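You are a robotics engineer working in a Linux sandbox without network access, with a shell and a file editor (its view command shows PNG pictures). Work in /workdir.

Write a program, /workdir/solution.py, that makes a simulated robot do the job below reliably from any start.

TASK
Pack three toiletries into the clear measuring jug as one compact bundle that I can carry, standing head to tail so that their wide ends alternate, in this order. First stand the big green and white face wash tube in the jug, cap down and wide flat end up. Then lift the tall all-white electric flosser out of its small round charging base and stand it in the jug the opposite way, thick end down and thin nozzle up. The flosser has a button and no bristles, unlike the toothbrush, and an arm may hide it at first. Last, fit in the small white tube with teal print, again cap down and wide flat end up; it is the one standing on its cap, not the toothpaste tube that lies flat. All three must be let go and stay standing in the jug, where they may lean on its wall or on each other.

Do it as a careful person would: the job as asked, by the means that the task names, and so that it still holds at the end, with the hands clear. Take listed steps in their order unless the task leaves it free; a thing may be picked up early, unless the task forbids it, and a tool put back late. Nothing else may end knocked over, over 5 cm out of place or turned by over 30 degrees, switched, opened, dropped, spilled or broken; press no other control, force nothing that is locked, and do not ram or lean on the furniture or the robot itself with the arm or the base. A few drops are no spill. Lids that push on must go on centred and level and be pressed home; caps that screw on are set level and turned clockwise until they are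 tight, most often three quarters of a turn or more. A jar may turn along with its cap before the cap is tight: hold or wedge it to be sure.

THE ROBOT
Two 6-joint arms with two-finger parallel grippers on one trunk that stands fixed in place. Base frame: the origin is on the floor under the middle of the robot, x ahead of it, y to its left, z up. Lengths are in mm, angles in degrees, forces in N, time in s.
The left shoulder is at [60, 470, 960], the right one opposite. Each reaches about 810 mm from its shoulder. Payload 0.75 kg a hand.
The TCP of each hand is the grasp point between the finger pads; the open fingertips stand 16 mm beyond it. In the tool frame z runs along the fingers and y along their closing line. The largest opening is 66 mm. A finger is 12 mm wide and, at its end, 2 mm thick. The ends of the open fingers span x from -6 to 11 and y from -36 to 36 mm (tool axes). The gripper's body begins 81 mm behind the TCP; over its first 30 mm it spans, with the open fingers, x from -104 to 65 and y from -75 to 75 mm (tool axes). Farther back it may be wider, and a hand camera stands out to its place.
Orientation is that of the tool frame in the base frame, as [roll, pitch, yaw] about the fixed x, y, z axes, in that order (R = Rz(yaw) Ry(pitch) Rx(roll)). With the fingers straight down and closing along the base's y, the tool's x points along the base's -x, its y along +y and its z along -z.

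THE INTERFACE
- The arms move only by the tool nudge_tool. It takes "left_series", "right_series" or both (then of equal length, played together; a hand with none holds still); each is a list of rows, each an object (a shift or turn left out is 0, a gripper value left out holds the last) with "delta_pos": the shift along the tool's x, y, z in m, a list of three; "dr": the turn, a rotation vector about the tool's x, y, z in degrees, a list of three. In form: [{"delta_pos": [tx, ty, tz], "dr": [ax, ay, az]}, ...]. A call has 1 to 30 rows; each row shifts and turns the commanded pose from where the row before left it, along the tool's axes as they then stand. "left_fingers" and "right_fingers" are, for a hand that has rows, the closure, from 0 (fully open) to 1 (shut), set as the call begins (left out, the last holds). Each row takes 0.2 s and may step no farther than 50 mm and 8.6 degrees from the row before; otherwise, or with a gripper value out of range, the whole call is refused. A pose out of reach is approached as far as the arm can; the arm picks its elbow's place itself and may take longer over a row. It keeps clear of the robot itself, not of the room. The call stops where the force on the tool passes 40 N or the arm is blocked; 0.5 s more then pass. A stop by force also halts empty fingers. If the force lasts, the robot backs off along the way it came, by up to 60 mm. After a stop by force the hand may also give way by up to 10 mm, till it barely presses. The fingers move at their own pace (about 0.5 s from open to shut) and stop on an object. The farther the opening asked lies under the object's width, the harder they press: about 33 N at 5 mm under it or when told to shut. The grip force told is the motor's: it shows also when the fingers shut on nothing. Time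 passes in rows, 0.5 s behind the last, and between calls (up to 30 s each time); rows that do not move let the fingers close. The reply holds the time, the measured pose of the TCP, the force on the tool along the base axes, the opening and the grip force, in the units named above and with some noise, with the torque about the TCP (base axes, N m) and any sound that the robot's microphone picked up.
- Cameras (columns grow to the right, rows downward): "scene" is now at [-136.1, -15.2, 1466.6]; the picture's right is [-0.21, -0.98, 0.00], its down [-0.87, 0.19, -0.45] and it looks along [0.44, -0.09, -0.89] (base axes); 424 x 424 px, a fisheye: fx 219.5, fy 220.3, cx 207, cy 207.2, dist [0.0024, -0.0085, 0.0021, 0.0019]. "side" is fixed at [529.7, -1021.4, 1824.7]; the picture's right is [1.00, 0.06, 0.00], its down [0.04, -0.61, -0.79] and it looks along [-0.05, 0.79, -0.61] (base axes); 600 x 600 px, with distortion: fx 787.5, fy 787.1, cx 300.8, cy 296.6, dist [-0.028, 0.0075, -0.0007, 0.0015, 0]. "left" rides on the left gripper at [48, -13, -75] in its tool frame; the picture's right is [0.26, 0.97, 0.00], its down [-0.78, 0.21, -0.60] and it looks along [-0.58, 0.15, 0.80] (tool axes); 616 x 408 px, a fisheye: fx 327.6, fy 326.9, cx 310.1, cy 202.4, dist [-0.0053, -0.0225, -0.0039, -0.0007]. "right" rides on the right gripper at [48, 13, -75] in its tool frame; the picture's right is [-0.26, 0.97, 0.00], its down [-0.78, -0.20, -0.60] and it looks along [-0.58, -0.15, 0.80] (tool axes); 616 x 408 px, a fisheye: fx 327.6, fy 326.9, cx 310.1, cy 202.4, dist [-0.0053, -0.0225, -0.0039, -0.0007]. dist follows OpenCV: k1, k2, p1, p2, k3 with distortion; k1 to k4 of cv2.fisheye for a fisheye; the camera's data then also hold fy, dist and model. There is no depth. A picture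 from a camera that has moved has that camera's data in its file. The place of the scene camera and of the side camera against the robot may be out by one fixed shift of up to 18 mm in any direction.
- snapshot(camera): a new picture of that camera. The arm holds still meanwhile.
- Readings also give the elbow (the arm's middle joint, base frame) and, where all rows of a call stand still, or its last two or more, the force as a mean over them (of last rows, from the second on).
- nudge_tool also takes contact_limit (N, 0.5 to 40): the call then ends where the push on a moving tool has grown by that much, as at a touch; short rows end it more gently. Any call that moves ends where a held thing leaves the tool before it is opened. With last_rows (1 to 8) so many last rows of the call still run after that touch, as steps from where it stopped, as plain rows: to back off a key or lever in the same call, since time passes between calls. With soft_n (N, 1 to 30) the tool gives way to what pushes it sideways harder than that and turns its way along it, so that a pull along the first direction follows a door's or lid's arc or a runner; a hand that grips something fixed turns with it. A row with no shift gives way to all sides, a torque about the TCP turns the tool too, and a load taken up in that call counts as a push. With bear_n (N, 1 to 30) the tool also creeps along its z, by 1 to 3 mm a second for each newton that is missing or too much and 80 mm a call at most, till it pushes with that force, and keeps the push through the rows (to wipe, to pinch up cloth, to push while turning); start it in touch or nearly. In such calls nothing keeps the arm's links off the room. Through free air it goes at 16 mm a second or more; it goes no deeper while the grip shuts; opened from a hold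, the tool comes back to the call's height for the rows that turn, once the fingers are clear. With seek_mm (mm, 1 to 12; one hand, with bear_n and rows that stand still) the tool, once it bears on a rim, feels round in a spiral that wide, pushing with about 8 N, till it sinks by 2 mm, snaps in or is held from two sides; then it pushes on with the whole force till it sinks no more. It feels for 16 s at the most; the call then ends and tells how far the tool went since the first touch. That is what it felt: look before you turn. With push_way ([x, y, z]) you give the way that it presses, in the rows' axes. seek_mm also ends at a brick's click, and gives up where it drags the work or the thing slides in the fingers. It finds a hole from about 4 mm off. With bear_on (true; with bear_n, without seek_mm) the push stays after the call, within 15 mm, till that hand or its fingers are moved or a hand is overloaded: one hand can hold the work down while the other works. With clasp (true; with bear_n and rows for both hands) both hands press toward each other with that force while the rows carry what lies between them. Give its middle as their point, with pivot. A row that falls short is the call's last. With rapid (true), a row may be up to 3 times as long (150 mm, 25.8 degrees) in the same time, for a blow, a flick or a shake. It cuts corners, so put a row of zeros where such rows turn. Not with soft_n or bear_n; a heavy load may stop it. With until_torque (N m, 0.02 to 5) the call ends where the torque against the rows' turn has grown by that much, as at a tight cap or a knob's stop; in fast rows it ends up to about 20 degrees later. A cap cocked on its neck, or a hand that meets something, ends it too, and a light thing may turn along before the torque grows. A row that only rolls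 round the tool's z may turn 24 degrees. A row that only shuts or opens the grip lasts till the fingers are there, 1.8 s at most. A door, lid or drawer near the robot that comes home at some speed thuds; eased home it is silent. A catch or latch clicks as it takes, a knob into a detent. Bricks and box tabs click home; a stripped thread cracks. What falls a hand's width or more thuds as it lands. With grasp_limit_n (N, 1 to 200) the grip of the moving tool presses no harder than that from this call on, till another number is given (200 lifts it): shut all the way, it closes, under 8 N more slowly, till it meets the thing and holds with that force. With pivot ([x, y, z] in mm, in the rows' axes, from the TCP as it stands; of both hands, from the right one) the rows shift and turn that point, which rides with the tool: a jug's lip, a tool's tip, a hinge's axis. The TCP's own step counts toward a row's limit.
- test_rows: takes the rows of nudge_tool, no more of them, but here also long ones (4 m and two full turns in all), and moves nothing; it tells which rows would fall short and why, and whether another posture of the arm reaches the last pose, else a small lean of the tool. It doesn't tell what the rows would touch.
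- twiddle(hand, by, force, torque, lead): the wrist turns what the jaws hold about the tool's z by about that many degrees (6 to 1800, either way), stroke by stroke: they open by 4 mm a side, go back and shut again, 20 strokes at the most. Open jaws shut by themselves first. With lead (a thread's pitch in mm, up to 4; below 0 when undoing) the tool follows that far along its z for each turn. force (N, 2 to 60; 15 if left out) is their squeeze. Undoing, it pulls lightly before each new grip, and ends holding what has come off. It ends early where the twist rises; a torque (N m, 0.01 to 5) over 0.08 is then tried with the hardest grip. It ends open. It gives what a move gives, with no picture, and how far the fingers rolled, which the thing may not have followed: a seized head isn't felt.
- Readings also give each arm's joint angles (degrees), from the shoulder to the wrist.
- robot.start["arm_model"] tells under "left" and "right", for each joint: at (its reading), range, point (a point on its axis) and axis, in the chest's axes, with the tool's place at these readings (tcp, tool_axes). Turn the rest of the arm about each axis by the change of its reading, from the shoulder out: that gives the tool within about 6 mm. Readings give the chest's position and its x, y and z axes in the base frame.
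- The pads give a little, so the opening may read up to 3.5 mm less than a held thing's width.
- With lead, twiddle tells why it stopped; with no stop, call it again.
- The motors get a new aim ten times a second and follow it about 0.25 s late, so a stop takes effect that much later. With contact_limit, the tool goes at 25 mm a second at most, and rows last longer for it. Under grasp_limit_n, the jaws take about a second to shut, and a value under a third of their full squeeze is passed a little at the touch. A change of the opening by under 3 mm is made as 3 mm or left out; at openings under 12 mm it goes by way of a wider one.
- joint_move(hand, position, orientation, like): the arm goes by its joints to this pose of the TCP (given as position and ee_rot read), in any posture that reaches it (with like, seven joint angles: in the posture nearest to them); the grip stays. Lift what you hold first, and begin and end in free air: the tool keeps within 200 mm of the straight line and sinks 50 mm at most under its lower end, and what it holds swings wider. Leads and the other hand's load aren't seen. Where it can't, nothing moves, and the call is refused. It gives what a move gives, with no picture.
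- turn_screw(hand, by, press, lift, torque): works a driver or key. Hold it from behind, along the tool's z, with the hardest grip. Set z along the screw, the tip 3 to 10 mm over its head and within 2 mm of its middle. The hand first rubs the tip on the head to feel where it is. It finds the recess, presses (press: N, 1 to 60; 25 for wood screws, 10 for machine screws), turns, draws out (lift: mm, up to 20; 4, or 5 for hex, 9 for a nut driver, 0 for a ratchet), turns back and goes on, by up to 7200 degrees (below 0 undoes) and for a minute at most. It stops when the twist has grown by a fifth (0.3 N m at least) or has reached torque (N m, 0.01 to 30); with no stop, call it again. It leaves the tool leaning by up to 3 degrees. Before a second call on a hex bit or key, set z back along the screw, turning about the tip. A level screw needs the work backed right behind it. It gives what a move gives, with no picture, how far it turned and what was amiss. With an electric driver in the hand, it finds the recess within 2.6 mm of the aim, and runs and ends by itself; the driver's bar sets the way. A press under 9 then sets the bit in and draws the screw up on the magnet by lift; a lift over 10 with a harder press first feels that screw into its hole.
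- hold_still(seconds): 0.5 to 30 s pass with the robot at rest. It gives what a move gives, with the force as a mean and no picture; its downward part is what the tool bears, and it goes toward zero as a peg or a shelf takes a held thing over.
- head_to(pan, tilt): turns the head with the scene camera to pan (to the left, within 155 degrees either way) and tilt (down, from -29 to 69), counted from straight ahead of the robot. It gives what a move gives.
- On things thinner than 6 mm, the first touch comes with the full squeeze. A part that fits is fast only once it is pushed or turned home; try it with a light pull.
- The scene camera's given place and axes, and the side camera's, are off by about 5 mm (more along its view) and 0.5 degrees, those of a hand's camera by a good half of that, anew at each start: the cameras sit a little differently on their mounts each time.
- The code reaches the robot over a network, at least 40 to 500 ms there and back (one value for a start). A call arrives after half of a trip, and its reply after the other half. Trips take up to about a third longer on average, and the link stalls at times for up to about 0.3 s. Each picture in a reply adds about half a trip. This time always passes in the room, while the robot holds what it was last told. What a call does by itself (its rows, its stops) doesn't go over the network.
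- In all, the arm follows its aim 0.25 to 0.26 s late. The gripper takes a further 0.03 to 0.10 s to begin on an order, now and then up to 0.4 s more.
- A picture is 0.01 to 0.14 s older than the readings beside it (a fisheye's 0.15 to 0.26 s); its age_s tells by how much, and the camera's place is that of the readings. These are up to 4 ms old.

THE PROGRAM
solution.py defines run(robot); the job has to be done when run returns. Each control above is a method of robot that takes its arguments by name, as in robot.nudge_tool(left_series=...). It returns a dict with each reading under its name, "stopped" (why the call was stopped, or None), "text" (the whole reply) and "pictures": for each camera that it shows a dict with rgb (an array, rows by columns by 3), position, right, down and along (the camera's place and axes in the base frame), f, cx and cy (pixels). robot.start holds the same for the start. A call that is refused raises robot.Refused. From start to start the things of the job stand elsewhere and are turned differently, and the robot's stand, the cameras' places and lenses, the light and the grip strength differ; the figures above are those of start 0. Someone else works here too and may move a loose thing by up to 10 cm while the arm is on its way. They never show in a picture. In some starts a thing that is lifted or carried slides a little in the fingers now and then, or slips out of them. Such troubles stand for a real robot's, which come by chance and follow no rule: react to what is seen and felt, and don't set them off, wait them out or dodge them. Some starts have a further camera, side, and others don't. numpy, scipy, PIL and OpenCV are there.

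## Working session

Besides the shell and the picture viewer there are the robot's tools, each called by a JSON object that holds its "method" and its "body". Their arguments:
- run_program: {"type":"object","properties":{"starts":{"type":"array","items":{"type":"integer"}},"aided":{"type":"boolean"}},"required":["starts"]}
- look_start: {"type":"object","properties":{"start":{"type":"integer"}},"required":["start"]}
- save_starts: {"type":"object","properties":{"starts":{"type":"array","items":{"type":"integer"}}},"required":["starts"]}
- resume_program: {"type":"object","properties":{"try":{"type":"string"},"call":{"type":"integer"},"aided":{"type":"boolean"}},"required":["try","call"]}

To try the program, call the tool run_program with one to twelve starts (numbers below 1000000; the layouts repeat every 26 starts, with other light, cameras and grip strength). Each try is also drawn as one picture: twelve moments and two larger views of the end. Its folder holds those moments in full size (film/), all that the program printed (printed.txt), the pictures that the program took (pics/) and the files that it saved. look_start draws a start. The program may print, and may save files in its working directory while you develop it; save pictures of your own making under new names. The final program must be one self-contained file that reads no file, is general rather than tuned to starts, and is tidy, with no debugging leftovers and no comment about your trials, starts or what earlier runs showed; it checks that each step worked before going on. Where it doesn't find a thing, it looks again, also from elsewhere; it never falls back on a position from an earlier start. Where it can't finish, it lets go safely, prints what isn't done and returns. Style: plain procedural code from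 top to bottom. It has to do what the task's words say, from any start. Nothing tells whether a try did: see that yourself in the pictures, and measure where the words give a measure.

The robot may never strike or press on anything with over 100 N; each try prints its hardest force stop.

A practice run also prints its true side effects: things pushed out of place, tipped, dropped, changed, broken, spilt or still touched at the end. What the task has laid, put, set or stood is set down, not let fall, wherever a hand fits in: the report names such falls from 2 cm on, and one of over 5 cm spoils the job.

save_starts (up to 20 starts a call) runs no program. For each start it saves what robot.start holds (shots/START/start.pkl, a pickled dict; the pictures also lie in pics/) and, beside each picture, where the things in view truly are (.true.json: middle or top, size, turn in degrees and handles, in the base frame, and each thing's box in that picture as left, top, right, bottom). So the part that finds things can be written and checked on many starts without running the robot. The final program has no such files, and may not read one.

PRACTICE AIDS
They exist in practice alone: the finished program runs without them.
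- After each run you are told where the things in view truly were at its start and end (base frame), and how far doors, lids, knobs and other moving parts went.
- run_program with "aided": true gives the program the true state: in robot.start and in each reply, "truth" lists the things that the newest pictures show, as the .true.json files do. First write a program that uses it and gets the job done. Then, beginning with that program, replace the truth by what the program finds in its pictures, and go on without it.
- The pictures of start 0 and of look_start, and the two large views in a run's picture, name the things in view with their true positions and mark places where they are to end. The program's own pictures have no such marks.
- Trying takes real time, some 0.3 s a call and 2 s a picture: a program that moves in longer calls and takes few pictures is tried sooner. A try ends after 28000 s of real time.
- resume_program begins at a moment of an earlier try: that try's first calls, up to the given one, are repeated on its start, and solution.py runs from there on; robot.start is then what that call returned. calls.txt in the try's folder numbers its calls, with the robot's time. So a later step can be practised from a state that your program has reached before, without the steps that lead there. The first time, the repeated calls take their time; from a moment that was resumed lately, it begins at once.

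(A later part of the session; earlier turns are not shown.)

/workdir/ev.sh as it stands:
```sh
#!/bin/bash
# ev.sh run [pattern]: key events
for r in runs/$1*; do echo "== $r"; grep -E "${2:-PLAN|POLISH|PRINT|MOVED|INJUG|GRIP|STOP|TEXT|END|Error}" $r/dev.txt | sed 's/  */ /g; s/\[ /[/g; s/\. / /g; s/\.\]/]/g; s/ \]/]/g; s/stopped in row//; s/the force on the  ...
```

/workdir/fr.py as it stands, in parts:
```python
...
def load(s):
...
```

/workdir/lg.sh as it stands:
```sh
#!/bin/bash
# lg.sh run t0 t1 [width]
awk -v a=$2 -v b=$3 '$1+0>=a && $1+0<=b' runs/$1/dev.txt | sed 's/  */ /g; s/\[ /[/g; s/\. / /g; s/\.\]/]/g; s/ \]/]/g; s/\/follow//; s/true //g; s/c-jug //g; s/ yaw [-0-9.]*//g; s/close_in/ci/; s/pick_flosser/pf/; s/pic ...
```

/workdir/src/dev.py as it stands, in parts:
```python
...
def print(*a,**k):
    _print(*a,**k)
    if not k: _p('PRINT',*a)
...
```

{"method": "run_program", "body": {"starts": [9,10,2,16,22,4], "aided": true}}

```text
start 9: the program ran to its end; ended at 1120 s after 355 calls; force stops 0; side effects: jug tipped; jug was pushed out of place; picture: runs/019_start9/film.png
truly, at the start (base frame, mm): face wash tube middle [380.0, 130.0, 970.0], turned -90.0 degrees; jug top [478.0, 36.0, 904.0], turned 87.0 degrees; power flosser middle [778.0, 416.0, 1036.0], turned -78.0 degrees; muscle gel tube middle [341.0, -190.0, 956.0], turned -37.0 degrees; hairbrush middle [444.0, 272.0, 930.0], turned -7.0 degrees; white face cloth middle [479.0, 291.0, 907.0], its own corners [[336.0, 198.0, 905.0], [340.0, 202.0, 910.0], [639.0, 236.0, 908.0], [636.0, 239.0, 903.0]], 50% lying open; measuring jug middle [479.0, 51.0, 972.0], turned 87.0 degrees
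truly, at the end (base frame, mm): face wash tube middle [560.0, 56.0, 968.0], turned -49.0 degrees; jug top [495.0, 33.0, 934.0], turned 98.0 degrees; power flosser middle [346.0, -125.0, 914.0], turned -120.0 degrees; muscle gel tube middle [341.0, -190.0, 956.0], turned -37.0 degrees; hairbrush middle [444.0, 272.0, 930.0], turned -7.0 degrees; white face cloth middle [479.0, 291.0, 907.0], its own corners [[336.0, 198.0, 905.0], [340.0, 202.0, 910.0], [639.0, 236.0, 908.0], [636.0, 239.0, 903.0]], 50% lying open; flosser button middle [343.0, -138.0, 920.0], slid to -0.0 (shut 0.0, open 2.0)
truly, parts that move: top vanity drawer slides from 0 (shut) to 380 (open) mm: 0 at the start, 0 to 0 on the way, 0 at the end; box clasp turns from 0 (shut) to 80 (open) degrees: -0 at the start, -0 to -0 on the way, -0 at the end; mirror light knob turns from 0 (shut) to 90 (open) degrees: 0 at the start, 0 to 0 on the way, 0 at the end; lighted mirror head turns from -10 (shut) to 32 (open) degrees: 29.6 at the start, 29.6 to 29.6 on the way, 29.6 at the end; flosser button slides from 0 (shut) to 2 (open) mm: -0 at the start, -0 to -0 on the way, -0 at the end; soap pump slides from 0 (shut) to 12 (open) mm: -0 at the start, -0 to -0 on the way, -0 at the end; corner tap lever turns from 0 (shut) to 24 (open) degrees: -0 at the start, -0 to -0 on the way, -0 at the end; white mirror head turns from -15 (shut) to 35 (open) degrees: 17.1 at the start, 17.1 to 17.1 on the way, 17.1 at the end
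Setback with the face wash: the face wash is no longer where it was
Setback with the flosser: the jug is no longer where it was
Setback with the flosser: the jug can't be found standing on the counter
Setback with the flosser: the jug can't be found standing on the counter
Setback with the flosser: the jug can't be found standing on the counter
Setback with the flosser: the jug can't be found standing on the counter
Stopping: too many setbacks with the flosser
Not packed: flosser, small tube

start 10: the program ran to its end; ended at 426 s after 151 calls; force stops 0; side effects: none; picture: runs/019_start10/film.png
truly, at the start (base frame, mm): face wash tube middle [346.0, 0.0, 970.0], turned -46.0 degrees; jug top [441.0, -191.0, 904.0], turned -78.0 degrees; power flosser middle [728.0, 266.0, 1036.0], turned -78.0 degrees; muscle gel tube middle [346.0, -331.0, 956.0], turned -173.0 degrees; measuring jug middle [444.0, -205.0, 972.0], turned -78.0 degrees; box clasp middle [552.0, -102.0, 944.0], turned to -0.0 degrees (shut 0.0, open 80.0); bandage box middle [578.0, -270.0, 951.0], turned -90.0 degrees; wrapped bandage middle [583.0, -269.0, 944.0], its own corners [[541.0, -254.0, 902.0], [541.0, -284.0, 902.0], [612.0, -284.0, 996.0], [612.0, -254.0, 996.0]], 68% lying open; wrapped bandage middle [589.0, -271.0, 949.0], its own corners [[552.0, -256.0, 902.0], [552.0, -286.0, 902.0], [615.0, -286.0, 1004.0], [615.0, -256.0, 1004.0]], 60% lying open; wrapped bandage middle [595.0, -269.0, 954.0], its own corners [[564.0, -254.0, 902.0], [564.0, -284.0, 902.0], [617.0, -284.0, 1010.0], [617.0, -254.0, 1010.0]], 49% lying open; wrapped bandage middle [599.0, -271.0, 957.0], its own corners [[572.0, -256.0, 902.0], [572.0, -286.0, 902.0], [618.0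, -286.0, 1014.0], [618.0, -256.0, 1014.0]], 45% lying open; wrapped bandage middle [602.0, -269.0, 958.0], its own corners [[579.0, -254.0, 902.0], [579.0, -284.0, 902.0], [619.0, -284.0, 1017.0], [619.0, -254.0, 1017.0]], 42% lying open; tub lid middle [657.0, -154.0, 1038.0], turned -72.0 degrees; body butter tub middle [657.0, -154.0, 1012.0], turned -72.0 degrees; jewelry box lid middle [634.0, -101.0, 973.0], turned to -0.0 degrees (shut 0.0, open 92.0); corner tap lever middle [701.0, 488.0, 1010.0], turned to -0.0 degrees (shut 0.0, open 24.0)
truly, at the end (base frame, mm): face wash tube middle [462.0, -176.0, 974.0], turned 161.0 degrees; power flosser middle [411.0, -180.0, 1023.0], turned -126.0 degrees; muscle gel tube middle [442.0, -212.0, 960.0], turned -86.0 degrees; flosser button middle [399.0, -172.0, 1026.0], slid to -0.0 (shut 0.0, open 2.0); measuring jug middle [444.0, -205.0, 972.0], turned -78.0 degrees; bandage box middle [578.0, -270.0, 951.0], turned -90.0 degrees; wrapped bandage middle [583.0, -269.0, 944.0], its own corners [[541.0, -254.0, 902.0], [541.0, -284.0, 902.0], [612.0, -284.0, 996.0], [612.0, -254.0, 996.0]], 68% lying open; wrapped bandage middle [589.0, -271.0, 949.0], its own corners [[552.0, -256.0, 902.0], [552.0, -286.0, 902.0], [615.0, -286.0, 1004.0], [615.0, -256.0, 1004.0]], 60% lying open; white face cloth middle [429.0, 141.0, 907.0], its own corners [[286.0, 48.0, 905.0], [290.0, 52.0, 910.0], [589.0, 86.0, 908.0], [586.0, 89.0, 903.0]], 50% lying open
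truly, parts that move: box clasp turns from 0 (shut) to 80 (open) degrees: -0 at the start, -0 to -0 on the way, -0 at the end; jewelry box lid turns from 0 (shut) to 92 (open) degrees: -0 at the start, -0 to -0 on the way, -0 at the end; corner tap lever turns from 0 (shut) to 24 (open) degrees: -0 at the start, -0 to -0 on the way, -0 at the end; monday lid turns from 0 (shut) to 110 (open) degrees: -0 at the start, -0 to -0 on the way, -0 at the end; sunday lid turns from 0 (shut) to 110 (open) degrees: -0 at the start, -0 to -0 on the way, -0 at the end; tuesday lid turns from 0 (shut) to 110 (open) degrees: -0 at the start, -0 to -0 on the way, -0 at the end; top vanity drawer slides from 0 (shut) to 380 (open) mm: 0 at the start, 0 to 0 on the way, 0 at the end; mirror light knob turns from 0 (shut) to 90 (open) degrees: 0 at the start, 0 to 0 on the way, 0 at the end
Setback with the small tube: it doesn't show in the jug
All three stand in the jug.

start 2: the program ran to its end; ended at 1184 s after 362 calls; force stops 0; side effects: none; picture: runs/019_start2/film.png
truly, at the start (base frame, mm): face wash tube middle [330.0, -20.0, 970.0], turned -90.0 degrees; jug top [441.0, -115.0, 904.0], turned -79.0 degrees; power flosser middle [728.0, 266.0, 1036.0], turned -78.0 degrees; muscle gel tube middle [448.0, -271.0, 956.0], turned 45.0 degrees; measuring jug middle [444.0, -129.0, 972.0], turned -79.0 degrees; box clasp middle [552.0, -102.0, 944.0], turned to -0.0 degrees (shut 0.0, open 80.0); bandage box middle [578.0, -270.0, 951.0], turned -90.0 degrees; wrapped bandage middle [583.0, -269.0, 944.0], its own corners [[541.0, -254.0, 902.0], [541.0, -284.0, 902.0], [612.0, -284.0, 996.0], [612.0, -254.0, 996.0]], 68% lying open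; wrapped bandage middle [589.0, -271.0, 949.0], its own corners [[552.0, -256.0, 902.0], [552.0, -286.0, 902.0], [615.0, -286.0, 1004.0], [615.0, -256.0, 1004.0]], 60% lying open; wrapped bandage middle [595.0, -269.0, 954.0], its own corners [[564.0, -254.0, 902.0], [564.0, -284.0, 902.0], [617.0, -284.0, 1010.0], [617.0, -254.0, 1010.0]], 49% lying open; wrapped bandage middle [599.0, -271.0, 957.0], its own corners [[572.0, -256.0, 902.0], [572.0, -286.0, 902.0], [618.0, -286.0, 1014.0], [618.0, -256.0, 1014.0]], 45% lying open; tub lid middle [657.0, -154.0, 1038.0], turned -72.0 degrees; body butter tub middle [657.0, -154.0, 1012.0], turned -72.0 degrees; jewelry box lid middle [634.0, -101.0, 973.0], turned to -0.0 degrees (shut 0.0, open 92.0); hairbrush middle [394.0, 122.0, 930.0], turned -7.0 degrees; jewelry box middle [631.0, -101.0, 925.0], turned -89.0 degrees
truly, at the end (base frame, mm): face wash tube middle [418.0, -117.0, 974.0], turned -105.0 degrees; jug top [441.0, -115.0, 904.0], turned -79.0 degrees; power flosser middle [455.0, -89.0, 1023.0], turned -134.0 degrees; muscle gel tube middle [458.0, -135.0, 960.0], turned 33.0 degrees; bandage box middle [578.0, -270.0, 951.0], turned -90.0 degrees; measuring jug middle [444.0, -129.0, 972.0], turned -79.0 degrees; wrapped bandage middle [583.0, -269.0, 944.0], its own corners [[541.0, -254.0, 902.0], [541.0, -284.0, 902.0], [612.0, -284.0, 996.0], [612.0, -254.0, 996.0]], 68% lying open; wrapped bandage middle [589.0, -271.0, 949.0], its own corners [[552.0, -256.0, 902.0], [552.0, -286.0, 902.0], [615.0, -286.0, 1004.0], [615.0, -256.0, 1004.0]], 60% lying open; wrapped bandage middle [595.0, -269.0, 954.0], its own corners [[564.0, -254.0, 902.0], [564.0, -284.0, 902.0], [617.0, -284.0, 1010.0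], [617.0, -254.0, 1010.0]], 49% lying open; flosser button middle [444.0, -79.0, 1026.0], slid to -0.0 (shut 0.0, open 2.0); white face cloth middle [429.0, 141.0, 907.0], its own corners [[286.0, 48.0, 905.0], [290.0, 52.0, 910.0], [589.0, 86.0, 908.0], [586.0, 89.0, 903.0]], 50% lying open; hairbrush middle [394.0, 122.0, 930.0], turned -7.0 degrees
truly, parts that move: box clasp turns from 0 (shut) to 80 (open) degrees: -0 at the start, -0 to -0 on the way, -0 at the end; jewelry box lid turns from 0 (shut) to 92 (open) degrees: -0 at the start, -0 to -0 on the way, -0 at the end; corner tap lever turns from 0 (shut) to 24 (open) degrees: -0 at the start, -0 to -0 on the way, -0 at the end; monday lid turns from 0 (shut) to 110 (open) degrees: -0 at the start, -0 to -0 on the way, -0 at the end; sunday lid turns from 0 (shut) to 110 (open) degrees: -0 at the start, -0 to -0 on the way, -0 at the end; tuesday lid turns from 0 (shut) to 110 (open) degrees: -0 at the start, -0 to -0 on the way, -0 at the end; wednesday lid turns from 0 (shut) to 110 (open) degrees: -0 at the start, -0 to -0 on the way, -0 at the end; top vanity drawer slides from 0 (shut) to 380 (open) mm: 0 at the start, 0 to 0 on the way, 0 at the end
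Setback with the small tube: it doesn't show in the jug
Setback with the small tube: the small tube can't be found standing on the counter
Setback with the small tube: the small tube can't be found standing on the counter
Setback with the small tube: the small tube can't be found standing on the counter
Setback with the small tube: the small tube can't be found standing on the counter
Stopping: too many setbacks with the small tube
Not packed: small tube

start 16: the program ran to its end; ended at 322 s after 126 calls; force stops 0; side effects: none; picture: runs/019_start16/film.png
truly, at the start (base frame, mm): face wash tube middle [336.0, -54.0, 970.0], turned 121.0 degrees; jug top [455.0, -85.0, 904.0], turned 79.0 degrees; power flosser middle [728.0, 266.0, 1036.0], turned -78.0 degrees; muscle gel tube middle [301.0, -127.0, 956.0], turned -112.0 degrees; measuring jug middle [458.0, -71.0, 972.0], turned 79.0 degrees; hairbrush middle [394.0, 122.0, 930.0], turned -7.0 degrees; white face cloth middle [429.0, 141.0, 907.0], its own corners [[286.0, 48.0, 905.0], [290.0, 52.0, 910.0], [589.0, 86.0, 908.0], [586.0, 89.0, 903.0]], 50% lying open; box clasp middle [552.0, -102.0, 944.0], turned to -0.0 degrees (shut 0.0, open 80.0); bandage box middle [578.0, -270.0, 951.0], turned -90.0 degrees; tub lid middle [657.0, -154.0, 1038.0], turned -72.0 degrees; wrapped bandage middle [583.0, -269.0, 944.0], its own corners [[541.0, -254.0, 902.0], [541.0, -284.0, 902.0], [612.0, -284.0, 996.0], [612.0, -254.0, 996.0]], 68% lying open; wrapped bandage middle [589.0, -271.0, 949.0], its own corners [[552.0, -256.0, 902.0], [552.0, -286.0, 902.0], [615.0, -286.0, 1004.0], [615.0, -256.0, 1004.0]], 60% lying open; wrapped bandage middle [595.0, -269.0, 954.0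], its own corners [[564.0, -254.0, 902.0], [564.0, -284.0, 902.0], [617.0, -284.0, 1010.0], [617.0, -254.0, 1010.0]], 49% lying open; jewelry box lid middle [634.0, -101.0, 973.0], turned to -0.0 degrees (shut 0.0, open 92.0); wrapped bandage middle [599.0, -271.0, 957.0], its own corners [[572.0, -256.0, 902.0], [572.0, -286.0, 902.0], [618.0, -286.0, 1014.0], [618.0, -256.0, 1014.0]], 45% lying open; wrapped bandage middle [602.0, -269.0, 958.0], its own corners [[579.0, -254.0, 902.0], [579.0, -284.0, 902.0], [619.0, -284.0, 1017.0], [619.0, -254.0, 1017.0]], 42% lying open
truly, at the end (base frame, mm): face wash tube middle [451.0, -107.0, 974.0], turned 28.0 degrees; jug top [455.0, -85.0, 904.0], turned 79.0 degrees; power flosser middle [480.0, -71.0, 1023.0], turned -133.0 degrees; muscle gel tube middle [439.0, -67.0, 960.0], turned -124.0 degrees; bandage box middle [578.0, -270.0, 951.0], turned -90.0 degrees; wrapped bandage middle [583.0, -269.0, 944.0], its own corners [[541.0, -254.0, 902.0], [541.0, -284.0, 902.0], [612.0, -284.0, 996.0], [612.0, -254.0, 996.0]], 68% lying open; wrapped bandage middle [589.0, -271.0, 949.0], its own corners [[552.0, -256.0, 902.0], [552.0, -286.0, 902.0], [615.0, -286.0, 1004.0], [615.0, -256.0, 1004.0]], 60% lying open; wrapped bandage middle [595.0, -269.0, 954.0], its own corners [[564.0, -254.0, 902.0], [564.0, -284.0, 902.0], [617.0, -284.0, 1010.0], [617.0, -254.0, 1010.0]], 49% lying open; wrapped bandage middle [599.0, -271.0, 957.0], its own corners [[572.0, -256.0, 902.0], [572.0, -286.0, 902.0], [618.0, -286.0, 1014.0], [618.0, -256.0, 1014.0]], 45% lying open; wrapped bandage middle [602.0, -269.0, 958.0], its own corners [[579.0, -254.0, 902.0], [579.0, -284.0, 902.0], [619.0, -284.0, 1017.0], [619.0,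 -254.0, 1017.0]], 42% lying open; white face cloth middle [429.0, 141.0, 907.0], its own corners [[286.0, 48.0, 905.0], [290.0, 52.0, 910.0], [589.0, 86.0, 908.0], [586.0, 89.0, 903.0]], 50% lying open; hairbrush middle [394.0, 122.0, 930.0], turned -7.0 degrees; white mirror head middle [708.0, -308.0, 1197.0], turned to 17.1 degrees (shut -15.0, open 35.0)
truly, parts that move: box clasp turns from 0 (shut) to 80 (open) degrees: -0 at the start, -0 to -0 on the way, -0 at the end; jewelry box lid turns from 0 (shut) to 92 (open) degrees: -0 at the start, -0 to -0 on the way, -0 at the end; mirror light knob turns from 0 (shut) to 90 (open) degrees: 0 at the start, 0 to 0 on the way, 0 at the end; lighted mirror head turns from -10 (shut) to 32 (open) degrees: 29.6 at the start, 29.6 to 29.6 on the way, 29.6 at the end; top vanity drawer slides from 0 (shut) to 380 (open) mm: 0 at the start, 0 to 0 on the way, 0 at the end; white mirror head turns from -15 (shut) to 35 (open) degrees: 17.1 at the start, 17.1 to 17.1 on the way, 17.1 at the end; flosser button slides from 0 (shut) to 2 (open) mm: -0 at the start, -0 to -0 on the way, -0 at the end; soap pump slides from 0 (shut) to 12 (open) mm: -0 at the start, -0 to -0 on the way, -0 at the end
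All three stand in the jug.

start 22: the program ran to its end; ended at 565 s after 174 calls; force stops 0; side effects: none; picture: runs/019_start22/film.png
truly, at the start (base frame, mm): face wash tube middle [378.0, 13.0, 970.0], turned -141.0 degrees; jug top [512.0, -45.0, 904.0], turned 102.0 degrees; power flosser middle [778.0, 316.0, 1036.0], turned -78.0 degrees; muscle gel tube middle [523.0, -175.0, 956.0], turned -137.0 degrees; measuring jug middle [509.0, -31.0, 972.0], turned 102.0 degrees; hairbrush middle [444.0, 172.0, 930.0], turned -7.0 degrees; white face cloth middle [479.0, 190.0, 907.0], its own corners [[336.0, 98.0, 905.0], [340.0, 102.0, 910.0], [639.0, 136.0, 908.0], [636.0, 139.0, 903.0]], 50% lying open; box clasp middle [602.0, -52.0, 944.0], turned to -0.0 degrees (shut 0.0, open 80.0); bandage box middle [628.0, -220.0, 951.0], turned -90.0 degrees; wrapped bandage middle [633.0, -219.0, 944.0], its own corners [[591.0, -204.0, 902.0], [591.0, -234.0, 902.0], [662.0, -234.0, 996.0], [662.0, -204.0, 996.0]], 68% lying open; wrapped bandage middle [639.0, -221.0, 949.0], its own corners [[602.0, -206.0, 902.0], [602.0, -236.0, 902.0], [665.0, -236.0, 1004.0], [665.0, -206.0, 1004.0]], 60% lying open; wrapped bandage middle [645.0, -219.0, 954.0], its own corners [[614.0, -204.0, 902.0], [614.0, -234.0, 902.0], [667.0, -234.0, 1010.0], [667.0, -204.0, 1010.0]], 49% lying open; wrapped bandage middle [649.0, -221.0, 957.0], its own corners [[622.0, -206.0, 902.0], [622.0, -236.0, 902.0], [668.0, -236.0, 1014.0], [668.0, -206.0, 1014.0]], 45% lying open
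truly, at the end (base frame, mm): face wash tube middle [509.0, -71.0, 974.0], turned -157.0 degrees; jug top [512.0, -45.0, 904.0], turned 102.0 degrees; power flosser middle [541.0, -37.0, 1023.0], turned -136.0 degrees; muscle gel tube middle [500.0, -18.0, 960.0], turned -113.0 degrees; white face cloth middle [479.0, 190.0, 907.0], its own corners [[336.0, 98.0, 905.0], [340.0, 102.0, 910.0], [639.0, 136.0, 908.0], [636.0, 139.0, 903.0]], 50% lying open; hairbrush middle [444.0, 172.0, 930.0], turned -7.0 degrees
truly, parts that move: box clasp turns from 0 (shut) to 80 (open) degrees: -0 at the start, -0 to -0 on the way, -0 at the end; top vanity drawer slides from 0 (shut) to 380 (open) mm: 0 at the start, 0 to 0 on the way, 0 at the end; mirror light knob turns from 0 (shut) to 90 (open) degrees: 0 at the start, 0 to 0 on the way, 0 at the end; lighted mirror head turns from -10 (shut) to 32 (open) degrees: 29.6 at the start, 29.6 to 29.6 on the way, 29.6 at the end; flosser button slides from 0 (shut) to 2 (open) mm: -0 at the start, -0 to -0 on the way, -0 at the end; soap pump slides from 0 (shut) to 12 (open) mm: -0 at the start, -0 to -0 on the way, -0 at the end; corner tap lever turns from 0 (shut) to 24 (open) degrees: -0 at the start, -0 to -0 on the way, -0 at the end; white mirror head turns from -15 (shut) to 35 (open) degrees: 17.1 at the start, 17.1 to 17.1 on the way, 17.1 at the end
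Setback with the face wash: the face wash is no longer where it was
Setback with the face wash: the face wash is no longer where it was
All three stand in the jug.

start 4: the program ran to its end; ended at 348 s after 128 calls; force stops 0; side effects: none; picture: runs/019_start4/film.png
truly, at the start (base frame, mm): face wash tube middle [405.0, 39.0, 970.0], turned 119.0 degrees; jug top [470.0, -101.0, 904.0], turned 16.0 degrees; power flosser middle [778.0, 316.0, 1036.0], turned -78.0 degrees; muscle gel tube middle [440.0, -294.0, 956.0], turned -138.0 degrees; measuring jug middle [484.0, -97.0, 972.0], turned 16.0 degrees; hairbrush middle [444.0, 172.0, 930.0], turned -7.0 degrees; white face cloth middle [479.0, 190.0, 907.0], its own corners [[336.0, 98.0, 905.0], [340.0, 102.0, 910.0], [639.0, 136.0, 908.0], [636.0, 139.0, 903.0]], 50% lying open; box clasp middle [602.0, -52.0, 944.0], turned to -0.0 degrees (shut 0.0, open 80.0); bandage box middle [628.0, -220.0, 951.0], turned -90.0 degrees; wrapped bandage middle [633.0, -219.0, 944.0], its own corners [[591.0, -204.0, 902.0], [591.0, -234.0, 902.0], [662.0, -234.0, 996.0], [662.0, -204.0, 996.0]], 68% lying open; wrapped bandage middle [639.0, -221.0, 949.0], its own corners [[602.0, -206.0, 902.0], [602.0, -236.0, 902.0], [665.0, -236.0, 1004.0], [665.0, -206.0, 1004.0]], 60% lying open; wrapped bandage middle [645.0, -219.0, 954.0], its own corners [[614.0, -204.0, 902.0], [614.0, -234.0, 902.0], [667.0, -234.0, 1010.0], [667.0, -204.0, 1010.0]], 49% lying open; wrapped bandage middle [649.0, -221.0, 957.0], its own corners [[622.0, -206.0, 902.0], [622.0, -236.0, 902.0], [668.0, -236.0, 1014.0], [668.0, -206.0, 1014.0]], 45% lying open
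truly, at the end (base frame, mm): face wash tube middle [488.0, -110.0, 974.0], turned 127.0 degrees; jug top [465.0, -98.0, 904.0], turned 13.0 degrees; power flosser middle [466.0, -72.0, 1023.0], turned -132.0 degrees; muscle gel tube middle [445.0, -120.0, 960.0], turned -155.0 degrees; white face cloth middle [479.0, 190.0, 907.0], its own corners [[336.0, 98.0, 905.0], [340.0, 102.0, 910.0], [639.0, 136.0, 908.0], [636.0, 139.0, 903.0]], 50% lying open; hairbrush middle [444.0, 172.0, 930.0], turned -7.0 degrees
truly, parts that move: box clasp turns from 0 (shut) to 80 (open) degrees: -0 at the start, -0 to -0 on the way, -0 at the end; top vanity drawer slides from 0 (shut) to 380 (open) mm: 0 at the start, 0 to 0 on the way, 0 at the end; mirror light knob turns from 0 (shut) to 90 (open) degrees: 0 at the start, 0 to 0 on the way, 0 at the end; lighted mirror head turns from -10 (shut) to 32 (open) degrees: 29.6 at the start, 29.6 to 29.6 on the way, 29.6 at the end; flosser button slides from 0 (shut) to 2 (open) mm: -0 at the start, -0 to -0 on the way, -0 at the end; soap pump slides from 0 (shut) to 12 (open) mm: -0 at the start, -0 to -0 on the way, -0 at the end; corner tap lever turns from 0 (shut) to 24 (open) degrees: -0 at the start, -0 to -0 on the way, -0 at the end; white mirror head turns from -15 (shut) to 35 (open) degrees: 17.1 at the start, 17.1 to 17.1 on the way, 17.1 at the end
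All three stand in the jug.
```

```bash
cd /workdir; ./ev.sh 019_start9 'PRINT|MOVED|GRIP|STOP|TEXT|POLISH' | head -16 | cut -c1-150;  ./ev.sh 019_start22 'PRINT|CONFIRM' | head -6
```

```text
== runs/019_start9
 112.4 PRINT Setback with the face wash: the face wash is no longer where it was
 218.8 GRIP face wash [1.3 0 126.3 60.9] -> [1.9 0 126.5 59.8] 0.55
 224.2 GRIP face wash [1.9 0 126.5 59.8] -> [2 0 127.3 59.6] 0.62
 231.3 GRIP face wash [2 0 127.3 59.6] -> [2.5 0 128 60.2] 0.45
 234.9 MOVED face wash tube [497 39 978] -> [497 38 974] -42.0 0
 249.3 POLISH 4.87 [-21 17 -11 18 2 -11 -15 -1 -13 2 184] [-11 -24 49 55 12 -11 0 -20 -35 -4 106]
 284.5 GRIP flosser [0.8 -0 185.5 18.5] -> [0.4 1.6 186.2 17] 0.42
 299.4 GRIP flosser [0.4 1.6 186.2 17] -> [3 1.7 189.4 8.4] 0.35
 302.4 MOVED face wash tube [497 38 974] -> [507 34 977] -37.0 6
 302.4 MOVED jug [478 36 904] -> [481 31 909] 93.0 None
 308.7 GRIP flosser [3 1.7 189.4 8.4] -> [5 1.8 218 3] 0.44
 312.9 MOVED face wash tube [507 34 977] -> [560 54 968] -50.0 43
 312.9 MOVED jug [481 31 909] -> [494 33 934] 97.0 None
 316.1 GRIP flosser [5 1.8 218 3] -> [5.3 1.8 220.5 -0.7] 0.33
 320.6 MOVED power flosser [445 58 1029] -> [449 71 1029] -121.0 1
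== runs/019_start22
 113.7 CONFIRM jug [0 0.4 0] 0.44 err [0.6 3.4] 2
 120.0 CONFIRM face wash [-1.4 -2.1 0] 0.68 err [-3.1 -0.6] 0
 126.2 PRINT Setback with the face wash: the face wash is no longer where it was
 212.8 CONFIRM jug [-0.5 1.6 0] 0.44 err [0.3 3.9] 2
 219.0 CONFIRM face wash [-1.5 -1.9 0] 0.67 err [-3 -1.4] 1
```

```bash
cd /workdir && ./lg.sh 019_start9 280 313 200 | grep -v PHOTO; python3 - <<'E'
import pickle
V,job=pickle.load(open('/workdir/runs/019_start9/log.pkl','rb'))
print([(i,m['who'],round(m['clock'])) for i,(v,m) in enumerate(V) if 14<i<18 or 280<m['clock']<313])
E
```

```text
 280.7 pf/take/grasp l [766 434 1104 -13 18] e [1 -0 1] [0 -0 -0] F [-23 -2 -3] op 43.7 q [56 38 19 -40] 
 282.1 pf/take/grasp l fingers 0 -> 6.3 24.4
 284.5 pf/take l [765 433 1124 -13 19] e [-1 -0 -5] [-0 1 -0] F [-25 -1 -7] op 6.3 q [51 32 23 -34] mine [288.8 384.4] 937 1 | flos [299 378] foot 938 tilt 1
 284.5 GRIP flosser [0.8 -0 185.5 18.5] -> [0.4 1.6 186.2 17] 0.42
 286.3 pf/settle l [765 433 1126 -13 19] e [-1 -0 -3] [-0 1 -0] F [-16 -0 -3] op 6.3 q [50 31 24 -33] mine [287 383.2] 939 2 | flos [299 378] foot 940 tilt 1
 291.5 pf l [542 483 1199 -13 18] e [0 -2 -0] [0 -0 0] F [15 2 2] op 4.7 q [101 53 27 -57] mine [64.9 433.3] 1012 1 | flos [65 435] foot 980 tilt 6
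 299.4 pi/travel l [434 54 1259 -11 16] e [-4 2 -0] [0 1 -0] F [-8 17 -9] op 4.0 q [60 -60 58 61] mine [-40.1 4] 1071 1 | flos [-58 10] foot 1042 tilt 7
 299.4 CONFIRM jug [2.5 -1.1 0] 0.37 err [-0.9 12.4] 116
 299.4 GRIP flosser [0.4 1.6 186.2 17] -> [3 1.7 189.4 8.4] 0.35
 302.4 MOVED face wash tube [497 38 974] -> [507 34 977] -37.0 6
 302.4 MOVED jug [478 36 904] -> [481 31 909] 93.0 None
 302.4 pi/settle l [445 48 1243 -4 9] e [2 -1 -9] [-0 1 0] F [-6 17 -7] op 3.8 q [61 -74 60 73] mine [-33.1 -2.3] 1052 1 | flos [-49 6] foot 1026 tilt 6
 304.1 pi/settle l [445 49 1249 -4 8] e [1 1 -3] [-0 0 -0] F [2 -4 -7] op 3.8 q [61 -74 61 73] mine [-32.9 -0.8] 1058 0 | flos [-49 7] foot 1030 tilt 5
 305.7 pi/settle l [443 47 1252 -5 8] e [-0 -1 0] [0 -0 -0] F [2 -6 -6] op 3.8 q [61 -74 60 73] mine [-33.9 -3] 1061 1 | flos [-50 6] foot 1034 tilt 5
 308.7 pi/lower l [444 50 1213 -5 7] e [-1 -3 0] [0 -0 -0] F [7 -21 5] op 3.8 q [71 -79 58 83] mine [-32.9 0.2] 1022 1 | flos [-48 10] foot 995 tilt 5
 308.7 GRIP flosser [3 1.7 189.4 8.4] -> [5 1.8 218 3] 0.44
 312.9 MOVED face wash tube [507 34 977] -> [560 54 968] -50.0 43
 312.9 MOVED jug [481 31 909] -> [494 33 934] 97.0 None
 312.9 pi/lower l [450 62 1185 -4 2] e [1 2 2] [-0 0 -0] F [7 -17 2] op 3.8 q [82 -91 57 97] mine [-27.5 12] 966 1 | flos [-49 17] foot 967 tilt 1
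[(15, 'pick_tube/look', 107), (16, 'pick_tube/take/grasp', 112), (17, 'take_stock/look_around/look', 129), (35, 'pick_flosser/take', 284), (36, 'put_in', 299), (37, 'put_in/lower', 309)]
```

```bash
cd /workdir && python3 show.py 019_start9 35 36 16 37
```

```text
(no output)
```

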